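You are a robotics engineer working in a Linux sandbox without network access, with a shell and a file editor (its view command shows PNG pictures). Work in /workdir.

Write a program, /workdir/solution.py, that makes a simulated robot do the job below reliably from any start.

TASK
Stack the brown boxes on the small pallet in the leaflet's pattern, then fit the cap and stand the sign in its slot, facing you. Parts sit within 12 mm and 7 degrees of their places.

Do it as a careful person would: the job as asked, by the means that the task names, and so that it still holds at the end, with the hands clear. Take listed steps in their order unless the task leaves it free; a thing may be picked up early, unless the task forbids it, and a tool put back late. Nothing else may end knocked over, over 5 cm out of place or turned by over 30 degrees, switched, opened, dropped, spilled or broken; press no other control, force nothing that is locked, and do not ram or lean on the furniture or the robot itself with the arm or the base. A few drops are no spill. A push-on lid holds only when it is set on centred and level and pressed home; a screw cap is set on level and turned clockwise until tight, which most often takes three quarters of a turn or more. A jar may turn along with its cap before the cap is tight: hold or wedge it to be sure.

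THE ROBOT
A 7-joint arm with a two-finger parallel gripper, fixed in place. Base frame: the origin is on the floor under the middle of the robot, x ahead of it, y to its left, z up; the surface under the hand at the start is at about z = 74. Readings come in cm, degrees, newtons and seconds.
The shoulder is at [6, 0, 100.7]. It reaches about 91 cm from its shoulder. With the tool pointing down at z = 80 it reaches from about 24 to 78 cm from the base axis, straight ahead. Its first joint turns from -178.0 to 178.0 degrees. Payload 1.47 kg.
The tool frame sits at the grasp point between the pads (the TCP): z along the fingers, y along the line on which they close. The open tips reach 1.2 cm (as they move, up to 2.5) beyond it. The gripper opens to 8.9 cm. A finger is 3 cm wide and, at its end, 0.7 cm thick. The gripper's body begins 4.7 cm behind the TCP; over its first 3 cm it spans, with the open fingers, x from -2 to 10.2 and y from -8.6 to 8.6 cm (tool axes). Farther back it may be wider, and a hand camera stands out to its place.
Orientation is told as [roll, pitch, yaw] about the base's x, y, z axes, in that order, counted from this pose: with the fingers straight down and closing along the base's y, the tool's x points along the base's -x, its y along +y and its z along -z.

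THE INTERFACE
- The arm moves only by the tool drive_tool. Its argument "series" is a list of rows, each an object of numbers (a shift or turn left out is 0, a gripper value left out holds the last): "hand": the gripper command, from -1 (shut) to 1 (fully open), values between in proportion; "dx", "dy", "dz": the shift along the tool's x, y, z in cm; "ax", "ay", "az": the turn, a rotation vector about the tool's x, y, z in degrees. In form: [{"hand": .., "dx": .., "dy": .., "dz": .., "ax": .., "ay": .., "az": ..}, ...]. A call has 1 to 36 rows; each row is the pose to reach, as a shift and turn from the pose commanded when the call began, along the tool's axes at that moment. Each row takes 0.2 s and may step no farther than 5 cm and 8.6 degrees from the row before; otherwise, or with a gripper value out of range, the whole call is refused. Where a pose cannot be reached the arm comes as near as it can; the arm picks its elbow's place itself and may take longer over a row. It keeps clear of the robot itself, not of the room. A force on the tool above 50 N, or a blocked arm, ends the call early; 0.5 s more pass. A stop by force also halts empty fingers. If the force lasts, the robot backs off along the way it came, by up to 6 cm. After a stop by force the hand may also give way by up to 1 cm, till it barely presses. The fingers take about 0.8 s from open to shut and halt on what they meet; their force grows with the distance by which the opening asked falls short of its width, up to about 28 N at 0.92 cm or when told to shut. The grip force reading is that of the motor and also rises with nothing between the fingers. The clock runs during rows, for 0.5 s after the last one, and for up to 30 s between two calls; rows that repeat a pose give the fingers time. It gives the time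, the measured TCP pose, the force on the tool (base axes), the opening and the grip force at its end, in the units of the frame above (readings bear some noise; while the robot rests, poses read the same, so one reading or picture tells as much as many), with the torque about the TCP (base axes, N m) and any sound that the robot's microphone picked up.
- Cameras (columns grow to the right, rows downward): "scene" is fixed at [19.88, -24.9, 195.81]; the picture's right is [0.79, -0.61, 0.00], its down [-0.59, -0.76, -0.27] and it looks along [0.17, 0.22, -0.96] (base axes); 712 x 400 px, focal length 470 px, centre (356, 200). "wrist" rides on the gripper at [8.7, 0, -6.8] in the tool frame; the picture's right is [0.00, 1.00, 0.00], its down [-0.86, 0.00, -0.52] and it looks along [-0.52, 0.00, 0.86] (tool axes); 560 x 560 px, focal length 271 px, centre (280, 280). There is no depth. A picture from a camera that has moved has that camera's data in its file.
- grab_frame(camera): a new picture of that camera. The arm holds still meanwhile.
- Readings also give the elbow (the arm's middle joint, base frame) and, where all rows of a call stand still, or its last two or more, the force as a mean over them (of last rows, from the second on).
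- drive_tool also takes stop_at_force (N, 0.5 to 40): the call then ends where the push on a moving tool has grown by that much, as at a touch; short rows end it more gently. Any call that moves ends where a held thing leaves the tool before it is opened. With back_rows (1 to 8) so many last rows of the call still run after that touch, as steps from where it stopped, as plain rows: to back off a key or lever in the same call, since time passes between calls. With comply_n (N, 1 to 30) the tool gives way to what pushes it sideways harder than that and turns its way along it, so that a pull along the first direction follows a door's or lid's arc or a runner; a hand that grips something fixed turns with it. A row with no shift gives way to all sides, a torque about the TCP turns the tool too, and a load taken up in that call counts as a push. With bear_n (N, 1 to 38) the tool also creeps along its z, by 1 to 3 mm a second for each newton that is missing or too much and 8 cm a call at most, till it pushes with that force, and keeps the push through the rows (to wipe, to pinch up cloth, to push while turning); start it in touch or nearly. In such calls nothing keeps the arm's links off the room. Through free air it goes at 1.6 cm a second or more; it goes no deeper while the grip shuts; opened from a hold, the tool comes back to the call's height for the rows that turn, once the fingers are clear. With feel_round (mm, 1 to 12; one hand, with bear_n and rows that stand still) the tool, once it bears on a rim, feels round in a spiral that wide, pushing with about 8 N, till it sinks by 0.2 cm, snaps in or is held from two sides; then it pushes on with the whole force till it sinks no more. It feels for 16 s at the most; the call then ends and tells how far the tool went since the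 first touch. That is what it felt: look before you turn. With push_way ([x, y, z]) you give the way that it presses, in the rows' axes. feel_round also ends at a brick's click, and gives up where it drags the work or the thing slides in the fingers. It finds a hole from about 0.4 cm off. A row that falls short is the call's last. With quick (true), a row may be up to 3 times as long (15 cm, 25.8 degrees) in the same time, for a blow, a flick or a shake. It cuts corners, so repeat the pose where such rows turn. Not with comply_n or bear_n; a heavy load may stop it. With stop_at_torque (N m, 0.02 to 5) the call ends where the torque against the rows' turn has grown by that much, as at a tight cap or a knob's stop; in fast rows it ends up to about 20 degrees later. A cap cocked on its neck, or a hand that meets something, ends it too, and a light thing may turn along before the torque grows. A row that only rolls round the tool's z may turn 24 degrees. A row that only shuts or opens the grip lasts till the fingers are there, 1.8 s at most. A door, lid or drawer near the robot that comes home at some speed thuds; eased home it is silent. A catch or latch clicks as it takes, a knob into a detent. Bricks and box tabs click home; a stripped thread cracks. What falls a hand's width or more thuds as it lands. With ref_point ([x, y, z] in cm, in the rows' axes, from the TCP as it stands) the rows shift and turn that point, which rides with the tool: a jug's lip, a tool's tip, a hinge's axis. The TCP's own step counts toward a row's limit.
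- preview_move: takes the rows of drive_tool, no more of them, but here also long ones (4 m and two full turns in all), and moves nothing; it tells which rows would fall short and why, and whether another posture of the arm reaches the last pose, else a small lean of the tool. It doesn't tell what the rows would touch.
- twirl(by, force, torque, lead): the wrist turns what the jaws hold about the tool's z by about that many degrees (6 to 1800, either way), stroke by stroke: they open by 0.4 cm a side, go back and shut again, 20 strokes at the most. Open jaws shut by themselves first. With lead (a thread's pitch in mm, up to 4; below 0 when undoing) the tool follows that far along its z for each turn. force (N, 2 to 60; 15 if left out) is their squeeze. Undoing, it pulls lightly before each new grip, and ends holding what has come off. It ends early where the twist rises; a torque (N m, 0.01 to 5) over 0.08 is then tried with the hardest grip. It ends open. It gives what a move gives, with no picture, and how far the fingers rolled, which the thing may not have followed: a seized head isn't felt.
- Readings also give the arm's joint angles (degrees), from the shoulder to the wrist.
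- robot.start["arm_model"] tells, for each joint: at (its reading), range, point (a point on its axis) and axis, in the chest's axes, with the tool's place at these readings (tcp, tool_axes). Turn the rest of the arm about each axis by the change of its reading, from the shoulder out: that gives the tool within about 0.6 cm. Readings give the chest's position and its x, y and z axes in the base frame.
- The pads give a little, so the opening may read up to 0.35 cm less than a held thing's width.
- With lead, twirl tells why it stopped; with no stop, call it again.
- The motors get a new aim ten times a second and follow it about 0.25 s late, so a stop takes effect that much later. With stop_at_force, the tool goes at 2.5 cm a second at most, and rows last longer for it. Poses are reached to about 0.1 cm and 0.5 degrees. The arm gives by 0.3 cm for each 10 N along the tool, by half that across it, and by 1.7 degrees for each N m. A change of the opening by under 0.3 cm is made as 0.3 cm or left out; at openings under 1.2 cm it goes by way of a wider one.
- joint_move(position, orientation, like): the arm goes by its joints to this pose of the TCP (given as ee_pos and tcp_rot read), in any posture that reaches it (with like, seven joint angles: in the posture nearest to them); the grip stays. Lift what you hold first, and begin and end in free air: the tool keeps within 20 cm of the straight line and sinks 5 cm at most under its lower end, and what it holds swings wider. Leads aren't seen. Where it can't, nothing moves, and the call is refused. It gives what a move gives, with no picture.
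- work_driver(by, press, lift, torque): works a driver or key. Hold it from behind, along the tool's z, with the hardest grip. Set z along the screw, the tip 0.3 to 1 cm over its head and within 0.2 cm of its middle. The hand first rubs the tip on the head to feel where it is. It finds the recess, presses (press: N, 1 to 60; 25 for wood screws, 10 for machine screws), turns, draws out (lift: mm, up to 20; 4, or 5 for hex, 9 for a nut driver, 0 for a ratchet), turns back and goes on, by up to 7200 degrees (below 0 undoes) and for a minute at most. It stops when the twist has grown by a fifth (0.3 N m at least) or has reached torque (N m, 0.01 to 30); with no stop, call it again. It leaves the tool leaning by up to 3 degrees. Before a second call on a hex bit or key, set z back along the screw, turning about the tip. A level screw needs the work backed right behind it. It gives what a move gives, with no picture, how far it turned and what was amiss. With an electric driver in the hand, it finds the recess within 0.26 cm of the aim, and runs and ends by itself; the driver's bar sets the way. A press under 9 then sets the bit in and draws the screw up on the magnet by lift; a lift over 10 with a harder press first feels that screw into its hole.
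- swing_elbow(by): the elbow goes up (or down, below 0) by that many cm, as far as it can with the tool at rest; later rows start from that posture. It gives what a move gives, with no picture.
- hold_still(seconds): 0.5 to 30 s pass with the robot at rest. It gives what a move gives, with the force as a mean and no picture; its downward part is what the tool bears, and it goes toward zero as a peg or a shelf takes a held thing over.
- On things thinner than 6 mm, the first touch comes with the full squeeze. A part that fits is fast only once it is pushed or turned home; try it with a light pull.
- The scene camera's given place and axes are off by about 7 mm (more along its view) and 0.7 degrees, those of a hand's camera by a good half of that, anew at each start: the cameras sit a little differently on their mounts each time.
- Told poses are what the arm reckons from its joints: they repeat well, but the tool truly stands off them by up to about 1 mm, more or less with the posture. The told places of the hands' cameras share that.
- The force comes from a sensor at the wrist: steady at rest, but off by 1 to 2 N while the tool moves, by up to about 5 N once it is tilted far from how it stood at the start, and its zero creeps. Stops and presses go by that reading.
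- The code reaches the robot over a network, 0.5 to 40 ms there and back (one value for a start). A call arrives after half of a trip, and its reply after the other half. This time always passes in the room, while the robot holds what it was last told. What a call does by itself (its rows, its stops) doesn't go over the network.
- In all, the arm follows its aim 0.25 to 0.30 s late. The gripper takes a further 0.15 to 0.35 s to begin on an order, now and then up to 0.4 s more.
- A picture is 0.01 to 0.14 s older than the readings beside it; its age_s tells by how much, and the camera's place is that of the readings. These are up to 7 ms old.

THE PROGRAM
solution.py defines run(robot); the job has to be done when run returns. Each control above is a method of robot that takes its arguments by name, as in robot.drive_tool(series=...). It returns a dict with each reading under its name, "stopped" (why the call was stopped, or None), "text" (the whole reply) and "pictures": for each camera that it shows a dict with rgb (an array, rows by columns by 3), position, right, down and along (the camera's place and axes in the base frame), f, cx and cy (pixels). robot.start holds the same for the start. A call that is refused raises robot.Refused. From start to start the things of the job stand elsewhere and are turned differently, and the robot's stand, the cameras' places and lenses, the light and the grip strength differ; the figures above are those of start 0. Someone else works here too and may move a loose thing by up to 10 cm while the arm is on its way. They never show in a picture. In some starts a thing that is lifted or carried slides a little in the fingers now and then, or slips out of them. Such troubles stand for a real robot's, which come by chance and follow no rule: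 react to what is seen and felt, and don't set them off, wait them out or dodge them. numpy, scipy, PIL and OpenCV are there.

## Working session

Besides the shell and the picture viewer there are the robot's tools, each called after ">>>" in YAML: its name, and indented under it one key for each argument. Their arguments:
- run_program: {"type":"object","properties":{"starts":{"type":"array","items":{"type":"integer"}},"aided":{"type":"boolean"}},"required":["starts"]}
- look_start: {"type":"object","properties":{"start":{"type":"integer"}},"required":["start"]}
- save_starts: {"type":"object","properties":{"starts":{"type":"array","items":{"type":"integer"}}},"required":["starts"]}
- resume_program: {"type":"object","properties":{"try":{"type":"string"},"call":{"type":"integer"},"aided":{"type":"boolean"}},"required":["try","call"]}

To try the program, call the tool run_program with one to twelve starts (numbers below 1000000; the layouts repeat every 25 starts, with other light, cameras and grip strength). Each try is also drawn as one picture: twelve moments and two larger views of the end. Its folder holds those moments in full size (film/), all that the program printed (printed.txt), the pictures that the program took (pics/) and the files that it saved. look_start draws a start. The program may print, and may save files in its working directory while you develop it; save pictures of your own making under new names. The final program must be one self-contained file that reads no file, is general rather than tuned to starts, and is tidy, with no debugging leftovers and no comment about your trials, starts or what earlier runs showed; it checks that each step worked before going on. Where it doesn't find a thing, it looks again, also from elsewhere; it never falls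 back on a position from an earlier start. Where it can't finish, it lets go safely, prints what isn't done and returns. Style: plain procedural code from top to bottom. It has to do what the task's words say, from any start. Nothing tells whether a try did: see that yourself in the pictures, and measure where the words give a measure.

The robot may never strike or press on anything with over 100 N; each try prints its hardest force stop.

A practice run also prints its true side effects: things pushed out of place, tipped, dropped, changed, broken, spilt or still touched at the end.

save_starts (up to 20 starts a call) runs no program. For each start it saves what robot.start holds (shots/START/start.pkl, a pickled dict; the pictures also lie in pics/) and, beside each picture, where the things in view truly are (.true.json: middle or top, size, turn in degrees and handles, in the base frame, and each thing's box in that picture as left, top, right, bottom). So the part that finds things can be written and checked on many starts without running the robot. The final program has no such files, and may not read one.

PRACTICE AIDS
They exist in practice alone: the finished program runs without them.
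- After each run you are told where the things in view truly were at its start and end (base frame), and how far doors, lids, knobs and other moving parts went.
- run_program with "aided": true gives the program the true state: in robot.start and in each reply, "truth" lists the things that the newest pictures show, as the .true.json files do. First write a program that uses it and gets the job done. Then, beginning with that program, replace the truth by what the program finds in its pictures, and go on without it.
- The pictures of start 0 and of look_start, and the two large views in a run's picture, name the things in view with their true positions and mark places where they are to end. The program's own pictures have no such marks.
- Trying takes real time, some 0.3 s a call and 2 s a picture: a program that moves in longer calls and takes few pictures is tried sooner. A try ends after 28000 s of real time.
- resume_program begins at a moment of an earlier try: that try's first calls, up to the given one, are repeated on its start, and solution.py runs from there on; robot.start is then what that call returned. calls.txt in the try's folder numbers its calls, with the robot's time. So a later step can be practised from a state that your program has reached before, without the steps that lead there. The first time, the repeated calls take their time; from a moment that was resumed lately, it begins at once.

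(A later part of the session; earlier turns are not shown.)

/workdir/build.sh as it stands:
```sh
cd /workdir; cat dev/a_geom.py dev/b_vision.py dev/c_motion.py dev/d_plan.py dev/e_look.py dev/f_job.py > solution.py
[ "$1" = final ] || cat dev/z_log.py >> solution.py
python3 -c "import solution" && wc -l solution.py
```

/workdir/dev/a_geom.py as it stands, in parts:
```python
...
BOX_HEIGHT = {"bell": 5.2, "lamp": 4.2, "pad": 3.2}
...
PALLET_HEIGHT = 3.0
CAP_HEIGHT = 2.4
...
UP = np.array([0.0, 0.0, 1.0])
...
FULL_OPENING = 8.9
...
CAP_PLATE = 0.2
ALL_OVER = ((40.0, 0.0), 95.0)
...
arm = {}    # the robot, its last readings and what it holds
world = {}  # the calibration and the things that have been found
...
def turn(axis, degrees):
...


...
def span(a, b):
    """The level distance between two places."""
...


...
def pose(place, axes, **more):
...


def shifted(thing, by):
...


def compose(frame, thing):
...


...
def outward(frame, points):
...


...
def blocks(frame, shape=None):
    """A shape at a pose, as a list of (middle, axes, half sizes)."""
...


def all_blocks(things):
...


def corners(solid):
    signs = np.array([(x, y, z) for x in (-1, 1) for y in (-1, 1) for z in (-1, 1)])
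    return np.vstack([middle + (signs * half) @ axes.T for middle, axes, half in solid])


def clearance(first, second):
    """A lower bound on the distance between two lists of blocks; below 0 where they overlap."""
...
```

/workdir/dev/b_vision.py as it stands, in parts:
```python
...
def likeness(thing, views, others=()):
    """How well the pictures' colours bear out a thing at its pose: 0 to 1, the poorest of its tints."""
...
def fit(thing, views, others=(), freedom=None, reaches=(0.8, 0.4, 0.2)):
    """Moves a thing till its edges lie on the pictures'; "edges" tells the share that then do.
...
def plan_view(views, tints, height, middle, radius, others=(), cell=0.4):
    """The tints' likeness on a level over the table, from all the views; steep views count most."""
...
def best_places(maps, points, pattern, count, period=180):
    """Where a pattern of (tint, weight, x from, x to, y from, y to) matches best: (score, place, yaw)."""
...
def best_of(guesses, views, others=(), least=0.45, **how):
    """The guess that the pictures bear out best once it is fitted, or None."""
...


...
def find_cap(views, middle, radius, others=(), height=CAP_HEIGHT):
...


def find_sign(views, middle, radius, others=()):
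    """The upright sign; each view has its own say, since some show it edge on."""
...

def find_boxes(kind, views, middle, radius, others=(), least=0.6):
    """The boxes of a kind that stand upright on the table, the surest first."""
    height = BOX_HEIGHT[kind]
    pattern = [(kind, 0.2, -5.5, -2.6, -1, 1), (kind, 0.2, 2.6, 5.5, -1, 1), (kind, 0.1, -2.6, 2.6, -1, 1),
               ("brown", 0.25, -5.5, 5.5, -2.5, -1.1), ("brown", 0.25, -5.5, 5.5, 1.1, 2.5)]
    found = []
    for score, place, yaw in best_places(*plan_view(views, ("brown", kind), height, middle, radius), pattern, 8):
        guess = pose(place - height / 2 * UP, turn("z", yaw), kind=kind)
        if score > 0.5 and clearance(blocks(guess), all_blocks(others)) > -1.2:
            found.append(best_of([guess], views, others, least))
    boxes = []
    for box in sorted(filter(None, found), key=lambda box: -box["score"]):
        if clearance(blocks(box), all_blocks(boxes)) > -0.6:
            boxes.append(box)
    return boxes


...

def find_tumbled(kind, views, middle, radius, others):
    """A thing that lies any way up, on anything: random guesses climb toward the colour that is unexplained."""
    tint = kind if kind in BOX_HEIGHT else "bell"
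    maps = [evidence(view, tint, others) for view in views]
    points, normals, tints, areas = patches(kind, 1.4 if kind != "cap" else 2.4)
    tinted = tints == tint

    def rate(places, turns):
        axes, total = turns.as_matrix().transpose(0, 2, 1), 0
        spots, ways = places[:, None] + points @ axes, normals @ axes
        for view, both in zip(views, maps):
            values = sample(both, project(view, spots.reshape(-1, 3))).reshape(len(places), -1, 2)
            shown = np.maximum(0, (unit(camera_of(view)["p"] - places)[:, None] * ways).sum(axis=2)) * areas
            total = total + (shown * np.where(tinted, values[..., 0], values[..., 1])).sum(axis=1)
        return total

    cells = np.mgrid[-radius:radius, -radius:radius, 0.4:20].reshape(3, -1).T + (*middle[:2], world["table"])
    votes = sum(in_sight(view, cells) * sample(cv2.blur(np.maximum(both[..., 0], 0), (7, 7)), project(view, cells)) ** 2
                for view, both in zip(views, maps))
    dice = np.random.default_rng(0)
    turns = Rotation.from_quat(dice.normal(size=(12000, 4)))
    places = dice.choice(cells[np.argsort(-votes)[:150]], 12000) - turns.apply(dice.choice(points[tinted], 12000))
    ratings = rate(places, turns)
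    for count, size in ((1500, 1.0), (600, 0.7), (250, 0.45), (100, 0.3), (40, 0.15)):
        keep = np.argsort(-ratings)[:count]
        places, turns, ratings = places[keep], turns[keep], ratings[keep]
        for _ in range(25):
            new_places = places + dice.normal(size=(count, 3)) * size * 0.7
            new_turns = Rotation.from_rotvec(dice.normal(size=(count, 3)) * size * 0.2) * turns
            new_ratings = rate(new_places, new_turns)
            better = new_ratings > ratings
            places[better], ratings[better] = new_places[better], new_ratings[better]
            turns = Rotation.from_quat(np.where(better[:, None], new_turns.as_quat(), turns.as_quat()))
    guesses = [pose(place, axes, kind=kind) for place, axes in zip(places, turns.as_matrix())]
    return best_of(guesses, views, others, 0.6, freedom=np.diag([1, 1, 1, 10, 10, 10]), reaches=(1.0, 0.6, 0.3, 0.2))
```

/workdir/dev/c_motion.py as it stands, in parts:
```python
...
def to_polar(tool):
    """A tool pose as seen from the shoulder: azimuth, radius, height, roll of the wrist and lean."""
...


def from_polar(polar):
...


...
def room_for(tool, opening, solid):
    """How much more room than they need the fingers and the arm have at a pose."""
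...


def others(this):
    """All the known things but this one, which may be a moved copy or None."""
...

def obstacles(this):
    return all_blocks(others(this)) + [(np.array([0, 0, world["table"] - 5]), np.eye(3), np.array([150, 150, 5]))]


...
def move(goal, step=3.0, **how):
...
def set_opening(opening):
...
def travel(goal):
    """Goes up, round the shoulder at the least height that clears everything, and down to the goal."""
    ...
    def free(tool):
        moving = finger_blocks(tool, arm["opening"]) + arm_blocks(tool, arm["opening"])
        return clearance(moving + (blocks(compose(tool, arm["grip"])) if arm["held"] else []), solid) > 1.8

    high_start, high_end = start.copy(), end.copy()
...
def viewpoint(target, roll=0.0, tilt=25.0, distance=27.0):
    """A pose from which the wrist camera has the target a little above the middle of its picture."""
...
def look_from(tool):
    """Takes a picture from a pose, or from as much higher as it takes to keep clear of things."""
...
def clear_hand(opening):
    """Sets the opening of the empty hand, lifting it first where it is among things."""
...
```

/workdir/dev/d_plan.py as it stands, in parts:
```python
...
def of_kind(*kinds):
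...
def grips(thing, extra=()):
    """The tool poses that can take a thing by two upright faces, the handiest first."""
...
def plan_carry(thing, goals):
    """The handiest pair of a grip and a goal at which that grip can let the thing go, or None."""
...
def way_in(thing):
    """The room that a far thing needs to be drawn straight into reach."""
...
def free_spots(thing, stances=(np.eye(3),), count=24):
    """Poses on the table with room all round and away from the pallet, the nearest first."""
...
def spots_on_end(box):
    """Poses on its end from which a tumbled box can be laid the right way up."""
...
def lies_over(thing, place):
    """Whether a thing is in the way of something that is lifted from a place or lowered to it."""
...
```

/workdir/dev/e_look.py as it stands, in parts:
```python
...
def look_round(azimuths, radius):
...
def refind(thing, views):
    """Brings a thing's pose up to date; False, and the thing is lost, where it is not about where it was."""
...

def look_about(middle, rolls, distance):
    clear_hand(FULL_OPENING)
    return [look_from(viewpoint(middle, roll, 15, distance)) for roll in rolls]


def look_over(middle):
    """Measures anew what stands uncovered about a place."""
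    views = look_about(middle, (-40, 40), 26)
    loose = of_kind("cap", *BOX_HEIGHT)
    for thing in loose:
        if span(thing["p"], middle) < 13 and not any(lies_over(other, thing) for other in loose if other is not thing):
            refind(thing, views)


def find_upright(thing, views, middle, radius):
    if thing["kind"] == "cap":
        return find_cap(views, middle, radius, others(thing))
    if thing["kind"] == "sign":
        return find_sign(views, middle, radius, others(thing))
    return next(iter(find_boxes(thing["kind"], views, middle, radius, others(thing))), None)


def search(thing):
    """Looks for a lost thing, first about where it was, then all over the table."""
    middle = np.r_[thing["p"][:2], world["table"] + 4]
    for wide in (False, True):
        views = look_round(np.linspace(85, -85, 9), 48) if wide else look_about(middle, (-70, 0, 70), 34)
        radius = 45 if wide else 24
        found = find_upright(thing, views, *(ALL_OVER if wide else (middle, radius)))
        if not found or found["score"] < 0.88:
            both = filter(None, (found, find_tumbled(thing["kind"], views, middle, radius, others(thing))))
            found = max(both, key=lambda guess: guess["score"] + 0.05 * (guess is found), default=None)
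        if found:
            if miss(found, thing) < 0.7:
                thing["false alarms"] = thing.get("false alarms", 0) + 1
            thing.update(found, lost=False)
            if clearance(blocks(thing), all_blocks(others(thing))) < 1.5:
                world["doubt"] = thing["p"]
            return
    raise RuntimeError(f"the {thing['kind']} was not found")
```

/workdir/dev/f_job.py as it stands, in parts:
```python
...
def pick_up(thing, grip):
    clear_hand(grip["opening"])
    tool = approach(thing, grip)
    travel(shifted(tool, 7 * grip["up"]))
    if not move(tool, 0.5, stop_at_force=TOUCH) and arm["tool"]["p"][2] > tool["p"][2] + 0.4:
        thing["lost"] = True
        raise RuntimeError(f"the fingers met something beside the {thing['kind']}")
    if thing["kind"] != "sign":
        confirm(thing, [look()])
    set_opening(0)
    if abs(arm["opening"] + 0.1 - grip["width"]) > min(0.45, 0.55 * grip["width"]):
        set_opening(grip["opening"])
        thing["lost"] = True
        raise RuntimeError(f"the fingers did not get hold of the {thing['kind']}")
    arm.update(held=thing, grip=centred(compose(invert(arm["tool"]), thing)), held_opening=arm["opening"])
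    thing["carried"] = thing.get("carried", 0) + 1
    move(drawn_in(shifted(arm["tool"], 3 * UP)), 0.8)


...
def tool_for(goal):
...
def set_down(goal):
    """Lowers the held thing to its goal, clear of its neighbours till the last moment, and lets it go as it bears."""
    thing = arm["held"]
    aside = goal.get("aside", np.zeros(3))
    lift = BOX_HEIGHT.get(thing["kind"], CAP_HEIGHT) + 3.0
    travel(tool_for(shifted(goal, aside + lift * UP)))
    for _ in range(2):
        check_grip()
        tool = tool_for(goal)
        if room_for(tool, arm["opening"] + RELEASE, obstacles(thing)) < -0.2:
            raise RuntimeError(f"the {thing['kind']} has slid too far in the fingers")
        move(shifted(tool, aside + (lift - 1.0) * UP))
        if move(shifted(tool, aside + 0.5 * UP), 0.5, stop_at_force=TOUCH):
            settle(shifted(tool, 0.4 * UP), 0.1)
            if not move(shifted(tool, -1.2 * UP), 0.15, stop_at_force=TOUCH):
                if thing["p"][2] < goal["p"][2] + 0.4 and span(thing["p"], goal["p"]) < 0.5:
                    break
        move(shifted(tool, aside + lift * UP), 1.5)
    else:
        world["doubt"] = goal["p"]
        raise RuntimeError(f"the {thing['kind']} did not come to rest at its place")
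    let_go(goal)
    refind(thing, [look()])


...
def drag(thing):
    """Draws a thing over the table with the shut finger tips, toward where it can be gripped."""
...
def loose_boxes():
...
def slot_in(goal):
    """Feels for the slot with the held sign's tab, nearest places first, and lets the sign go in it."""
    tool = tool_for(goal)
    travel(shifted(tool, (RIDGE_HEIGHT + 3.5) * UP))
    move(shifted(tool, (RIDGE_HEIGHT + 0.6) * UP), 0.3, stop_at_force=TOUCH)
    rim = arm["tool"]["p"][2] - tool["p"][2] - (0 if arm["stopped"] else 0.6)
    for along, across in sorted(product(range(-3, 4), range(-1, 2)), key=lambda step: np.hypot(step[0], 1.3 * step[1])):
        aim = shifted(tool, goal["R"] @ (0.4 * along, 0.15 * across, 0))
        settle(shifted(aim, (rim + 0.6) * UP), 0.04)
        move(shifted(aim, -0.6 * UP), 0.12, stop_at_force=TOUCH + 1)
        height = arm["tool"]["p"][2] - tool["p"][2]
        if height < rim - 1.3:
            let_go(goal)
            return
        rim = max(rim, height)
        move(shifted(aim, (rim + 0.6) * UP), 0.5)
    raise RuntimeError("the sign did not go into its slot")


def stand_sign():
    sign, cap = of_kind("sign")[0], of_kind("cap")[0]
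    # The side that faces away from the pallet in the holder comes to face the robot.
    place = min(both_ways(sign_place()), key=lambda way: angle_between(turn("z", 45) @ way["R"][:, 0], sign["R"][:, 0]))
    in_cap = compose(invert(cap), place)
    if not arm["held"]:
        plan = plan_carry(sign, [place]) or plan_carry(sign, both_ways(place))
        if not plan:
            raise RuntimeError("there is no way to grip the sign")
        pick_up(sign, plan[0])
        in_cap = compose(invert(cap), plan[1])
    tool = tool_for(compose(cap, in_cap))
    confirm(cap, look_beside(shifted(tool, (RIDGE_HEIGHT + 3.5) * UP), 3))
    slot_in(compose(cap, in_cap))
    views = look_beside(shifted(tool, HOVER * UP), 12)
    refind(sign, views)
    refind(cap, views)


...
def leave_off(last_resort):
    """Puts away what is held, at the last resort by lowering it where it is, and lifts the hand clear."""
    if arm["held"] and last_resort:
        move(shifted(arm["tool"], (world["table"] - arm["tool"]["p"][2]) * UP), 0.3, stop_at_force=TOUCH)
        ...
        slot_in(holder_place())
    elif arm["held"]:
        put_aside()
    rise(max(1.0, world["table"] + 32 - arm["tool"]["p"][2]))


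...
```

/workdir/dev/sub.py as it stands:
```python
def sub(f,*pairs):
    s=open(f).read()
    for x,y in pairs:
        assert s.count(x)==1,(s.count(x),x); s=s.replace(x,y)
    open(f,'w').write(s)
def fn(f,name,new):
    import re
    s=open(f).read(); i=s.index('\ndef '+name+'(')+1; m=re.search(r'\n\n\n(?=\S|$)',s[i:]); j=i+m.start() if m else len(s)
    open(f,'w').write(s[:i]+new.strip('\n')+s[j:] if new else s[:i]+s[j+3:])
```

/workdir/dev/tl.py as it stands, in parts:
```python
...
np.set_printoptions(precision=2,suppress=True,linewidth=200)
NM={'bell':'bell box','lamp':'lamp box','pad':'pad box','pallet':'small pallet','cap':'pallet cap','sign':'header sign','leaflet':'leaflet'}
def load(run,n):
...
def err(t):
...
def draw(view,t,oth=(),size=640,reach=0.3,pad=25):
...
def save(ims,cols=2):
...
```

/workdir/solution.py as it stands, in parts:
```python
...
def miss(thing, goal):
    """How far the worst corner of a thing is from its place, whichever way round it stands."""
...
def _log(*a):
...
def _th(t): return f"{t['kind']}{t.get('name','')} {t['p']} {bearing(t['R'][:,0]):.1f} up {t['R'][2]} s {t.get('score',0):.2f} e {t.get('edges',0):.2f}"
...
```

```bash
cd /workdir && cat dev/mkresume.py && cat > e.py <<'EOF'
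exec(open('dev/sub.py').read())
sub('dev/b_vision.py',
('''def find_boxes(kind, views, middle, radius, others=(), least=0.6):
    """The boxes of a kind that stand upright on the table, the surest first."""''','''def find_boxes(kind, views, middle, radius, others=(), least=0.6, floor=0.0):
    """The boxes of a kind that stand upright on the table or a level over it, the surest first."""'''),
('''    for score, place, yaw in best_places(*plan_view(views, ("brown", kind), height, middle, radius), pattern, 8):
''','''    maps, points = plan_view(views, ("brown", kind), floor + height, middle, radius)
    for score, place, yaw in best_places(maps, points, pattern, 8):
'''),
('''    for count, size in ((1500, 1.0), (600, 0.7), (250, 0.45), (100, 0.3), (40, 0.15)):
        keep = np.argsort(-ratings)[:count]
''','''    for count, size in ((1500, 1.0), (600, 0.7), (300, 0.45), (150, 0.3), (60, 0.1)):
        keep = best_unlike(places, turns, ratings, count)
'''),
('''def find_tumbled(''','''def best_unlike(places, turns, ratings, count):
    """The indices of the best poses, leaving out those that are much like a better one."""
    axes = turns.as_matrix()
    marks = np.hstack([places, 3 * axes[:, :, 2], 3 * (axes[:, :, None, 0] * axes[:, None, :, 0]).reshape(-1, 9)])
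    keep, left = [], np.argsort(-ratings)[:3 * count]
    while len(left) and len(keep) < count:
        keep.append(left[0])
        left = left[np.linalg.norm(marks[left] - marks[left[0]], axis=1) > 1.5]
    return keep


def find_tumbled('''))
sub('dev/c_motion.py',
('''        return clearance(moving + (blocks(compose(tool, arm["grip"])) if arm["held"] else []), solid) > 1.8
''','''        if arm["held"]:
            moving += all_blocks(shifted(compose(tool, arm["grip"]), -by * UP) for by in np.linspace(0, arm["sag"], 3))
        return clearance(moving, solid) > 1.8
'''))
fn('dev/e_look.py','find_upright','''
def find_upright(thing, views, middle, radius):
    """A lost thing that stands the right way up, on the table or on a level of the stack."""
    if thing["kind"] == "sign":
        return find_sign(views, middle, radius, others(thing))
    pallet = of_kind("pallet")[0]["p"]
    floors = np.cumsum([PALLET_HEIGHT, *BOX_HEIGHT.values()])
    if thing["kind"] == "cap":
        found = [find_cap(views, middle, radius, others(thing)),
                 find_cap(views, pallet, 20, others(thing), floors[-1] + CAP_PLATE)]
    else:
        found = find_boxes(thing["kind"], views, middle, radius, others(thing))
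        for floor in floors:
            found += find_boxes(thing["kind"], views, pallet, 20, others(thing), floor=floor)
    return max(filter(None, found), key=lambda guess: guess["score"], default=None)
''')
sub('dev/f_job.py',
('''    thing["carried"] = thing''','''    # A thing that slides in a grip off its middle swings down, and needs that much more room under it.
    arm["sag"] = min(7.0, 0.7 + 3.5 * span(outward(tool, (0, 0, 1)), thing["p"]))
    thing["carried"] = thing'''),
('''    travel(tool_for(shifted(goal, aside + lift * UP)))''','''    travel(tool_for(shifted(goal, aside + (lift + arm["sag"]) * UP)))'''),
('''BOX_HEIGHT.get(thing["kind"], CAP_HEIGHT) + 3.0''','''BOX_HEIGHT.get(thing["kind"], CAP_HEIGHT) + 2.0'''),
('''aside + (lift - 1.0) * UP))''','''aside + lift * UP))'''),
('''        move(shifted(tool, aside + lift * UP), 1.5)''','''        move(shifted(tool, aside + (lift + 1.0) * UP), 1.5)'''),
('''    refind(sign, views)
    refind(cap, views)''','''    if refind(sign, views):
        cap.update(fit(cap, views, others(cap)))'''),
('''sorted(product(range(-3, 4), range(-1, 2)), key=lambda step: np.hypot(step[0], 1.3 * step[1])):
        aim = shifted(tool, goal["R"] @ (0.4 * along, 0.15 * across, 0))''','''sorted(product(range(-3, 4), range(-2, 3)), key=lambda step: np.hypot(1.4 * step[0], step[1])):
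        aim = shifted(tool, goal["R"] @ (0.4 * along, 0.12 * across, 0))'''))
fn('dev/f_job.py','bring','''
def bring(thing, goals, waiting=()):
    """Takes a thing to one of its goals or, where no grip does that, a step nearer to being able to."""
    waiting = (*waiting, thing["name"])
    for other in of_kind("cap", *BOX_HEIGHT):
        if other["name"] not in waiting and other["p"][2] > thing["p"][2] + 0.5 and lies_over(other, thing):
            return bring(other, [], waiting)
    plan = plan_carry(thing, goals)
    if not plan and any(grips(thing)):
        plan = plan_carry(thing, free_spots(thing, count=24)) or plan_carry(thing, free_spots(thing, count=400))
        if not plan and thing["kind"] in BOX_HEIGHT:
            plan = plan_carry(thing, spots_on_end(thing))
    if plan:
        pick_up(thing, plan[0])
        return set_down(plan[1])
    for box in loose_boxes():
        near = clearance(blocks(box), blocks(thing) + way_in(thing)) < 1.5
        if box["name"] not in waiting and near and any(grips(box)):
            return bring(box, [], waiting)
    return drag(thing)
''')
EOF
python3 e.py; sh build.sh; cat > t.py <<'EOF'
exec(open('dev/tl.py').read())
V=[load('014_start19',n) for n in (34,35,36)]
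L=[t for t in world['things'] if t.get('lost')]
for mode in (0,1):
  for t in L: t['lost']=True
  for t in L:
    t0=time.time(); m=np.r_[t['p'][:2],78]
    f=find_tumbled(t['kind'],V,m,24,others(t)) if mode else find_upright(t,V,m,24)
    print(mode,f and (round(f['score'],2),err(f),f['R'][2]),round(time.time()-t0,1))
    if f: t.update(f,lost=False)
EOF
python3 t.py
```

```text
# usage: mkresume.py RUN PIC BODY.py : builds solution.py that resumes with the state saved at that picture; BODY defines body()
import sys,pickle,base64,re,os
run,pic,body=sys.argv[1],int(sys.argv[2]),sys.argv[3]
if pic<0: pic+=1+len([f for f in os.listdir('runs/'+run) if f.endswith('.pkl')])
d=pickle.load(open(f'runs/{run}/v{pic:03d}.pkl','rb')); b=base64.b64encode(pickle.dumps((d['world'],d['arm'])))
os.system('sh build.sh >/dev/null')
open('solution.py','a').write('\n'+open(body).read()+f'''
def _run(robot):
    import base64
    w,a=_pk.loads(base64.b64decode({b!r})); world.update(w); arm.update(a,robot=robot)
    body()
''')
print('resume at call',re.search(r'# (\d+) pic %d\n'%pic,open(f'runs/{run}/log.txt').read())[1])
1498 solution.py
0 (0.93, array([-0.1 ,  0.04,  0.  , -0.41]), array([0., 0., 1.])) 2.2
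0 (0.91, array([ 0.  ,  0.01,  0.  , -0.37]), array([0., 0., 1.])) 1.9
0 (0.91, array([-0.09,  0.02,  0.  , -0.35]), array([0., 0., 1.])) 1.7
1 (0.81, array([-2.37,  2.88,  1.68, -0.39]), array([-0.03,  0.3 , -0.95])) 7.8
1 (0.78, array([ 0.92,  3.56, -1.68, -0.82]), array([ 0.46, -0.27, -0.85])) 8.1
1 (0.82, array([-1.65,  0.28,  3.96, -0.48]), array([ 0.02, -1.  ,  0.01])) 8.3
```

```bash
cd /workdir && cat > t.py <<'EOF'
exec(open('dev/tl.py').read())
V=[load('014_start19',n) for n in (34,35,36)]
L=[t for t in world['things'] if t.get('lost')]
import inspect
src=open('dev/b_vision.py').read(); src=src[src.index('def find_tumbled'):].replace('    guesses = [pose(place, axes','    globals().update(G=locals())\n    guesses = [pose(place, axes'); exec(src)
t=L[0]; m=np.r_[t['p'][:2],78]
f=find_tumbled('bell',V,m,24,others(t))
tr=[x for x in T if x['name']=='bell box' and x['centre'][2]>79]
P=np.array([x['centre'] for x in tr]); R=Rotation.from_euler('z',[[x['yaw']] for x in tr],degrees=True)
print(G['rate'](P,R),np.sort(G['ratings'])[::-6], G['rate'](f['p'][None],Rotation.from_matrix(f['R'][None])))
print(likeness(f,V,others(t)),f['edges'])
save([draw(v,f,others(t),400,pad=50) for v in V],3)
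EOF
python3 t.py
```

```text
[24.48 43.06 36.29] [67.37 64.31 62.58 61.18 60.14 58.31 56.81 53.35 51.44 50.24] [23.71]
0.8788194109415223 0.7666666666666667
```

View /workdir/pics/m.png

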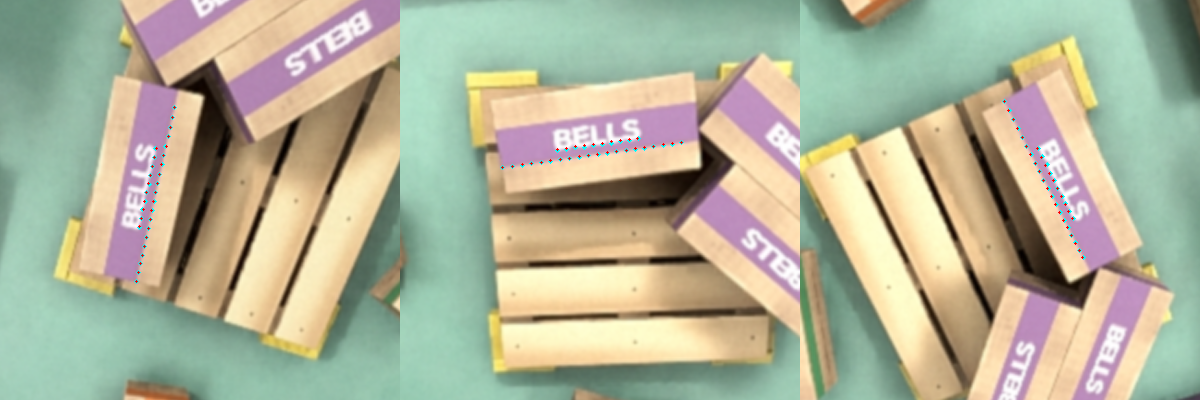

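```bash
cd /workdir && cat > e.py <<'EOF'
exec(open('dev/sub.py').read())
sub('dev/b_vision.py',
('''            total = total + (shown * np.where(tinted, values[..., 0], values[..., 1])).sum(axis=1)
        return total
''','''            total = total + (shown * np.where(tinted, values[..., 0], values[..., 1])).sum(axis=1)
        return total - 20 * np.maximum(0, world["table"] - spots[..., 2].min(axis=1))
'''),
('''    guesses = [pose(place, axes, kind=kind) for place, axes in zip(places, turns.as_matrix())]
    return best_of(guesses, views, others, 0.6, freedom=np.diag([1, 1, 1, 10, 10, 10]), reaches=(1.0, 0.6, 0.3, 0.2))
''','''    freedom = np.diag([1, 1, 1, 10, 10, 10])
    guesses = [fit(pose(place, axes, kind=kind), views, others, freedom, (1.0, 0.6, 0.3))
               for place, axes in zip(places, turns.as_matrix())]
    guesses = [guess for guess in guesses if clearance(blocks(guess), all_blocks(others) + table_blocks()) > -0.6]
    return best_of(guesses, views, others, 0.6, freedom=freedom, reaches=(0.2,))
'''))
sub('dev/a_geom.py',('''def corners(''','''def table_blocks():
    return [(np.array([0, 0, world["table"] - 5]), np.eye(3), np.array([150, 150, 5]))]


def corners('''))
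sub('dev/c_motion.py',('''[(np.array([0, 0, world["table"] - 5]), np.eye(3), np.array([150, 150, 5]))]''','table_blocks()'))
sub('dev/e_look.py',
('''def look_about(middle, rolls, distance):
    clear_hand(FULL_OPENING)
    return [look_from(viewpoint(middle, roll, 15, distance)) for roll in rolls]''','''def look_about(middle, stances, distance):
    clear_hand(FULL_OPENING)
    return [look_from(viewpoint(middle, roll, tilt, distance)) for roll, tilt in stances]'''),
('look_about(middle, (-40, 40), 26)','look_about(middle, ((-40, 15), (40, 15)), 26)'))
fn('dev/e_look.py','search','''
def search(thing):
    """Looks for a lost thing, first about where it was, then all over the table."""
    middle = np.r_[thing["p"][:2], world["table"] + 4]
    for _ in range(3):
        views = look_about(middle, ((-90, -12), (0, 15), (0, 45), (90, -12)), 34)
        found = find_anyhow(thing, views, middle, 24)
        if found and span(found["p"], middle) < 13:
            if miss(found, thing) < 0.7:
                thing["false alarms"] = thing.get("false alarms", 0) + 1
            thing.update(found, lost=False)
            if clearance(blocks(thing), all_blocks(others(thing))) < 1.5:
                world["doubt"] = thing["p"]
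            return
        found = found or find_anyhow(thing, look_round(np.linspace(85, -85, 9), 48), *ALL_OVER)
        if not found:
            break
        middle = found["p"]
    raise RuntimeError(f"the {thing['kind']} was not found")
''')
sub('dev/e_look.py',('''def search(''','''def find_anyhow(thing, views, middle, radius):
    upright = find_upright(thing, views, middle, radius)
    if upright and upright["score"] > 0.88:
        return upright
    both = filter(None, (upright, find_tumbled(thing["kind"], views, middle, radius, others(thing))))
    return max(both, key=lambda guess: guess["score"] + 0.05 * (guess is upright), default=None)


def search('''))
EOF
python3 e.py; cat > dev/z_drop.py <<'EOF'

# ==== practice only: drops things on purpose to test the recovery
_sd=set_down; _rng=np.random.default_rng(); _todo=set(DROPS())
def set_down(goal):
    t=arm['held']
    if t['name'] not in _todo: return _sd(goal)
    _todo.remove(t['name'])
    a,b=to_polar(arm['tool']),to_polar(tool_for(shifted(goal,(7+arm['sag'])*UP))); s=_rng.choice(SHARES); tilt=_rng.choice(TILTS)
    p=a+s*(b-a); p[2]=max(b[2],89) if tilt else b[2]; tool=from_polar(p); tool['R']=tool['R']@turn('y',tilt*np.sign(np.cos(np.radians(p[3]))))
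    while min(room_for(tool,7,obstacles(t)),clearance(blocks(compose(tool,arm['grip'])),obstacles(t)))<2: tool=shifted(tool,UP)
    travel(tool); _log('DROP',_th(t),s,tilt); print('DROP',t['kind'],s,tilt)
    arm['held']=None; t['lost']=True; set_opening(arm['opening']+0.5)
    raise RuntimeError('dropped')
EOF
cat > drop.sh <<'EOF'
cd /workdir; sh build.sh; echo "$1" >> solution.py; cat dev/z_drop.py >> solution.py; python3 -c "import solution"
EOF
sh drop.sh 'DROPS=lambda:[2,7,10]; SHARES=[0,.3,.6]; TILTS=[0,35,50]'
```

```text
1513 solution.py
```

>>> run_program:
  starts: [19,20,21,23,24,0]
  aided: true

```text
start 19: the program ran to its end; ended at 652 s after 358 calls; force stops 0; side effects: none; picture: runs/015_start19/film.png
truly, at the start (base frame, cm): bell box middle [35.3, -11.8, 76.6], turned -143.0 degrees; bell box middle [78.6, -2.8, 76.6], turned 144.0 degrees; bell box middle [4.3, -46.2, 76.6], turned -59.0 degrees; bell box middle [60.4, 11.6, 76.6], turned -5.0 degrees; lamp box middle [56.7, -44.1, 76.1], turned -133.0 degrees; lamp box middle [50.4, 4.1, 76.1], turned -57.0 degrees; lamp box middle [23.5, -23.2, 76.1], turned 26.0 degrees; lamp box middle [-2.8, -64.8, 76.1], turned -136.0 degrees; pad box middle [50.8, -19.3, 75.6], turned -126.0 degrees; pad box middle [56.7, -4.4, 75.6], turned 45.0 degrees; pad box middle [64.2, -19.1, 75.6], turned -153.0 degrees; pad box middle [-1.1, -52.6, 75.6], turned 135.0 degrees; pallet cap middle [20.2, -57.7, 76.3], turned -137.0 degrees; header sign middle [9.6, -66.8, 78.5], turned -45.0 degrees
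truly, at the end (base frame, cm): bell box middle [10.9, -39.7, 76.6], turned -38.0 degrees; bell box middle [33.3, -41.3, 79.6], turned 135.0 degrees; bell box middle [37.5, -29.6, 79.6], turned -45.0 degrees; bell box middle [41.1, -37.6, 79.6], turned -135.0 degrees; lamp box middle [56.7, -44.1, 76.1], turned -133.0 degrees; lamp box middle [50.4, 4.1, 76.1], turned -57.0 degrees; lamp box middle [23.4, -23.2, 76.1], turned 26.0 degrees; lamp box middle [-2.8, -64.8, 76.1], turned -136.0 degrees; pad box middle [50.8, -19.3, 75.6], turned -126.0 degrees; pad box middle [56.7, -4.4, 75.6], turned 45.0 degrees; pad box middle [64.2, -19.1, 75.6], turned -153.0 degrees; pad box middle [-1.1, -52.6, 75.6], turned 135.0 degrees; pallet cap middle [20.2, -57.7, 76.3], turned -137.0 degrees; header sign middle [9.6, -66.8, 78.5], turned -45.0 degrees; small pallet middle [35.4, -35.3, 75.5], turned -135.0 degrees
Trouble: the bell slipped out of the fingers
DROP bell 0.6 50
Trouble: dropped
Trouble: the bell did not come to rest at its place
Trouble: the bell did not come to rest at its place
Trouble: the bell did not come to rest at its place
Trouble: the bell did not come to rest at its place
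Trouble: the bell did not come to rest at its place
Not done: placing a bell box, placing a lamp box, placing a lamp box, placing a lamp box, placing a lamp box, placing a pad box, placing a pad box, placing a pad box, placing a pad box, fitting the cap, standing the sign
calls 358 pics 76 cpu 79

start 20: the program ran to its end; ended at 849 s after 433 calls; force stops 0; side effects: none; picture: runs/015_start20/film.png
truly, at the start (base frame, cm): bell box middle [25.9, 33.7, 76.6], turned -81.0 degrees; bell box middle [23.1, 81.8, 76.6], turned -89.0 degrees; bell box middle [57.0, 11.2, 76.6], turned -22.0 degrees; bell box middle [4.3, 61.1, 76.6], turned -119.0 degrees; lamp box middle [40.2, 49.7, 76.1], turned 50.0 degrees; lamp box middle [12.8, 50.8, 76.1], turned -53.0 degrees; lamp box middle [44.2, 16.8, 76.1], turned -152.0 degrees; lamp box middle [74.2, -9.9, 76.1], turned 9.0 degrees; pad box middle [23.3, 46.8, 75.6], turned 45.0 degrees; pad box middle [42.4, 63.5, 75.6], turned 37.0 degrees; pad box middle [19.8, 60.6, 75.6], turned -176.0 degrees; pad box middle [65.4, -1.3, 75.6], turned -164.0 degrees; pallet cap middle [70.8, 19.5, 76.3], turned -47.0 degrees; header sign middle [81.0, 9.6, 78.5], turned 45.0 degrees; small pallet middle [49.5, 35.4, 75.5], turned -45.0 degrees
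truly, at the end (base frame, cm): bell box middle [47.4, 29.5, 79.6], turned 135.0 degrees; bell box middle [43.8, 37.6, 79.6], turned 45.0 degrees; lamp box middle [43.8, 33.2, 84.3], turned -45.0 degrees; lamp box middle [51.7, 29.6, 84.3], turned -135.0 degrees; pallet cap middle [49.5, 35.3, 89.7], turned -45.0 degrees; header sign middle [49.5, 35.3, 94.0], turned -45.0 degrees; small pallet middle [49.5, 35.4, 75.5], turned -45.0 degrees
DROP bell 0.3 0
Trouble: dropped
DROP lamp 0.3 50
Trouble: dropped
Trouble: the lamp did not come to rest at its place
DROP pad 0.0 35
Trouble: dropped
Done.
calls 433 pics 112 cpu 88

start 21: the program ran to its end; ended at 891 s after 365 calls; force stops 0; side effects: none; picture: runs/015_start21/film.png
truly, at the start (base frame, cm): bell box middle [56.3, 17.7, 76.6], turned -12.0 degrees; bell box middle [64.9, 39.5, 76.6], turned 5.0 degrees; bell box middle [44.6, -21.3, 76.6], turned 158.0 degrees; bell box middle [43.8, 46.9, 76.6], turned 114.0 degrees; lamp box middle [81.5, 8.7, 76.1], turned -120.0 degrees; lamp box middle [48.4, 34.9, 76.1], turned -9.0 degrees; lamp box middle [69.5, -14.0, 76.1], turned 5.0 degrees; lamp box middle [47.6, -53.7, 76.1], turned 13.0 degrees; pad box middle [44.5, 26.2, 75.6], turned 3.0 degrees; pad box middle [62.9, 29.3, 75.6], turned 26.0 degrees; pad box middle [57.4, 51.7, 75.6], turned 1.0 degrees; pad box middle [45.7, -32.1, 75.6], turned -170.0 degrees; pallet cap middle [66.7, -28.1, 76.3], turned -85.0 degrees; header sign middle [64.0, -40.5, 78.5], turned 0.0 degrees; small pallet middle [60.0, 0.0, 75.5], turned -90.0 degrees
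truly, at the end (base frame, cm): bell box middle [57.4, 5.5, 79.6], turned 0.0 degrees; bell box middle [62.6, -5.6, 79.6], turned 0.0 degrees; bell box middle [54.4, -2.6, 79.6], turned 90.0 degrees; bell box middle [65.6, 2.6, 79.6], turned 90.0 degrees; lamp box middle [62.6, 5.6, 84.3], turned -179.0 degrees; lamp box middle [57.4, -5.7, 84.3], turned 0.0 degrees; lamp box middle [72.5, -16.6, 78.0], turned -79.0 degrees; lamp box middle [65.5, -2.6, 84.3], turned -90.0 degrees; pad box middle [44.5, 26.2, 75.6], turned 3.0 degrees; pad box middle [62.9, 29.3, 75.6], turned 26.0 degrees; pad box middle [57.4, 51.7, 75.6], turned 1.0 degrees; pad box middle [45.7, -32.1, 75.6], turned -170.0 degrees; pallet cap middle [68.5, -29.3, 76.3], turned -89.0 degrees; header sign middle [64.0, -40.5, 78.5], turned 0.0 degrees; leaflet middle [92.1, -26.2, 87.3], turned -93.0 degrees; small pallet middle [60.0, 0.0, 75.5], turned -90.0 degrees
Trouble: the bell is not where it was
DROP bell 0.6 50
Trouble: dropped
DROP lamp 0.3 35
Trouble: dropped
Trouble: there is no way to get at the lamp
Trouble: there is no way to get at the lamp
Trouble: there is no way to get at the lamp
Trouble: there is no way to get at the lamp
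Trouble: there is no way to get at the lamp
Not done: placing a lamp box, placing a pad box, placing a pad box, placing a pad box, placing a pad box, fitting the cap, standing the sign
calls 365 pics 89 cpu 298

start 23: the program ran to its end; ended at 631 s after 219 calls; force stops 0; side effects: none; picture: runs/015_start23/film.png
truly, at the start (base frame, cm): bell box middle [38.0, 12.7, 76.6], turned 38.0 degrees; bell box middle [47.9, 39.2, 76.6], turned -35.0 degrees; bell box middle [41.9, -24.3, 76.6], turned 61.0 degrees; bell box middle [41.1, 53.7, 76.6], turned -19.0 degrees; lamp box middle [50.6, 26.0, 76.1], turned 164.0 degrees; lamp box middle [65.7, 49.0, 76.1], turned 37.0 degrees; lamp box middle [36.9, -4.3, 76.1], turned -61.0 degrees; lamp box middle [46.5, -45.6, 76.1], turned -101.0 degrees; pad box middle [37.1, 32.1, 75.6], turned 86.0 degrees; pad box middle [67.8, 29.4, 75.6], turned 140.0 degrees; pad box middle [52.6, 51.9, 75.6], turned -85.0 degrees; pad box middle [41.0, -34.7, 75.6], turned -1.0 degrees; pallet cap middle [60.4, -20.9, 76.3], turned 170.0 degrees; header sign middle [59.0, -40.5, 78.5], turned 0.0 degrees; small pallet middle [55.0, 0.0, 75.5], turned -90.0 degrees; leaflet middle [84.0, -23.5, 87.3], turned -88.0 degrees
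truly, at the end (base frame, cm): bell box middle [43.6, 14.6, 76.5], turned 24.0 degrees; bell box middle [40.4, 46.8, 76.6], turned -35.0 degrees; bell box middle [60.6, 2.6, 79.6], turned -90.0 degrees; bell box middle [57.6, -5.6, 79.6], turned 0.0 degrees; lamp box middle [50.6, 26.0, 76.1], turned 164.0 degrees; lamp box middle [65.7, 49.0, 76.1], turned 37.0 degrees; lamp box middle [36.9, -4.3, 76.1], turned -61.0 degrees; lamp box middle [46.5, -45.6, 76.1], turned -101.0 degrees; pad box middle [37.1, 32.1, 75.6], turned 86.0 degrees; pad box middle [67.8, 29.4, 75.6], turned 140.0 degrees; pad box middle [52.6, 51.9, 75.6], turned -85.0 degrees; pad box middle [41.0, -34.7, 75.6], turned -1.0 degrees; pallet cap middle [60.4, -20.9, 76.3], turned 170.0 degrees; header sign middle [59.0, -40.5, 78.5], turned 0.0 degrees
Trouble: the bell slipped out of the fingers
DROP bell 0.6 50
Trouble: dropped
Trouble: the bell slipped out of the fingers
Trouble: the bell has slid too far in the fingers
Trouble: there is no free spot for the bell
Trouble: there is no free spot for the bell
Trouble: there is no free spot for the bell
Trouble: there is no free spot for the bell
Trouble: there is no free spot for the bell
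Trouble: there is no free spot for the bell
Trouble: there is no free spot for the bell
Not done: placing a bell box, placing a bell box, placing a lamp box, placing a lamp box, placing a lamp box, placing a lamp box, placing a pad box, placing a pad box, placing a pad box, placing a pad box, fitting the cap, standing the sign
calls 219 pics 62 cpu 190

start 24: the program ran to its end; ended at 627 s after 237 calls; force stops 0; side effects: bell box on the floor; picture: runs/015_start24/film.png
truly, at the start (base frame, cm): bell box middle [42.2, 16.5, 76.6], turned -142.0 degrees; bell box middle [64.7, 34.1, 76.6], turned 26.0 degrees; bell box middle [39.7, -17.2, 76.6], turned 118.0 degrees; bell box middle [41.8, 45.3, 76.6], turned -52.0 degrees; lamp box middle [58.7, 17.3, 76.1], turned -5.0 degrees; lamp box middle [55.3, 52.4, 76.1], turned -24.0 degrees; lamp box middle [37.0, -3.0, 76.1], turned 70.0 degrees; lamp box middle [43.9, -45.4, 76.1], turned -145.0 degrees; pad box middle [40.0, 28.8, 75.6], turned -19.0 degrees; pad box middle [59.6, 24.9, 75.6], turned -4.0 degrees; pad box middle [57.5, 43.0, 75.6], turned -2.0 degrees; pad box middle [40.7, -35.5, 75.6], turned -3.0 degrees; pallet cap middle [62.7, -24.1, 76.3], turned 9.0 degrees; header sign middle [59.0, -40.5, 78.5], turned 0.0 degrees; small pallet middle [55.0, 0.0, 75.5], turned -90.0 degrees
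truly, at the end (base frame, cm): bell box middle [52.6, 5.6, 79.6], turned -180.0 degrees; bell box middle [57.7, -5.6, 79.6], turned 0.0 degrees; bell box middle [23.2, -25.5, 2.5], turned -32.0 degrees; bell box middle [60.7, 2.6, 79.6], turned -90.0 degrees; lamp box middle [58.7, 17.3, 76.1], turned -5.0 degrees; lamp box middle [55.3, 52.4, 76.1], turned -24.0 degrees; lamp box middle [37.0, -3.0, 76.1], turned 70.0 degrees; lamp box middle [43.9, -45.4, 76.1], turned -145.0 degrees; pad box middle [40.0, 28.8, 75.6], turned -19.0 degrees; pad box middle [59.6, 24.9, 75.6], turned -4.0 degrees; pad box middle [57.5, 43.0, 75.6], turned -2.0 degrees; pad box middle [40.7, -35.5, 75.6], turned -3.0 degrees; pallet cap middle [62.7, -24.1, 76.3], turned 9.0 degrees; header sign middle [59.0, -40.5, 78.5], turned 0.0 degrees
Trouble: the fingers met something beside the bell
DROP bell 0.0 35
Trouble: dropped
Trouble: the bell was not found
Trouble: the bell was not found
Trouble: the bell was not found
Trouble: the bell was not found
Trouble: the bell was not found
Not done: placing a bell box, placing a lamp box, placing a lamp box, placing a lamp box, placing a lamp box, placing a pad box, placing a pad box, placing a pad box, placing a pad box, fitting the cap, standing the sign
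calls 237 pics 92 cpu 187

start 0: the program ran to its end; ended at 680 s after 353 calls; force stops 0; side effects: none; picture: runs/015_start0/film.png
truly, at the start (base frame, cm): bell box middle [73.0, 3.3, 76.6], turned -149.0 degrees; bell box middle [53.4, 46.3, 76.6], turned -176.0 degrees; bell box middle [35.2, -33.1, 76.6], turned 7.0 degrees; bell box middle [34.6, 41.4, 76.6], turned -104.0 degrees; lamp box middle [32.0, 6.0, 76.1], turned -112.0 degrees; lamp box middle [37.1, 30.6, 76.1], turned -3.0 degrees; lamp box middle [32.8, -18.9, 76.1], turned 145.0 degrees; lamp box middle [55.9, -55.4, 76.1], turned -28.0 degrees; pad box middle [38.9, 18.5, 75.6], turned -23.0 degrees; pad box middle [66.7, 18.2, 75.6], turned -16.0 degrees; pad box middle [57.0, 33.7, 75.6], turned 141.0 degrees; pad box middle [40.6, -45.8, 75.6], turned 100.0 degrees; pallet cap middle [54.7, -26.1, 76.3], turned -89.0 degrees; header sign middle [54.0, -45.5, 78.5], turned 0.0 degrees; small pallet middle [50.0, -5.0, 75.5], turned -90.0 degrees
truly, at the end (base frame, cm): bell box middle [52.6, -10.6, 79.6], turned -180.0 degrees; bell box middle [44.5, -7.6, 79.6], turned -90.0 degrees; bell box middle [47.5, 0.6, 79.6], turned 180.0 degrees; lamp box middle [47.5, -10.6, 84.3], turned -180.0 degrees; pallet cap middle [50.1, -5.1, 89.7], turned -90.0 degrees; header sign middle [50.1, -5.1, 94.0], turned -90.0 degrees; small pallet middle [50.0, -5.0, 75.5], turned -90.0 degrees
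DROP bell 0.3 50
Trouble: dropped
DROP lamp 0.0 0
Trouble: dropped
DROP pad 0.0 35
Trouble: dropped
Done.
calls 353 pics 92 cpu 55
```

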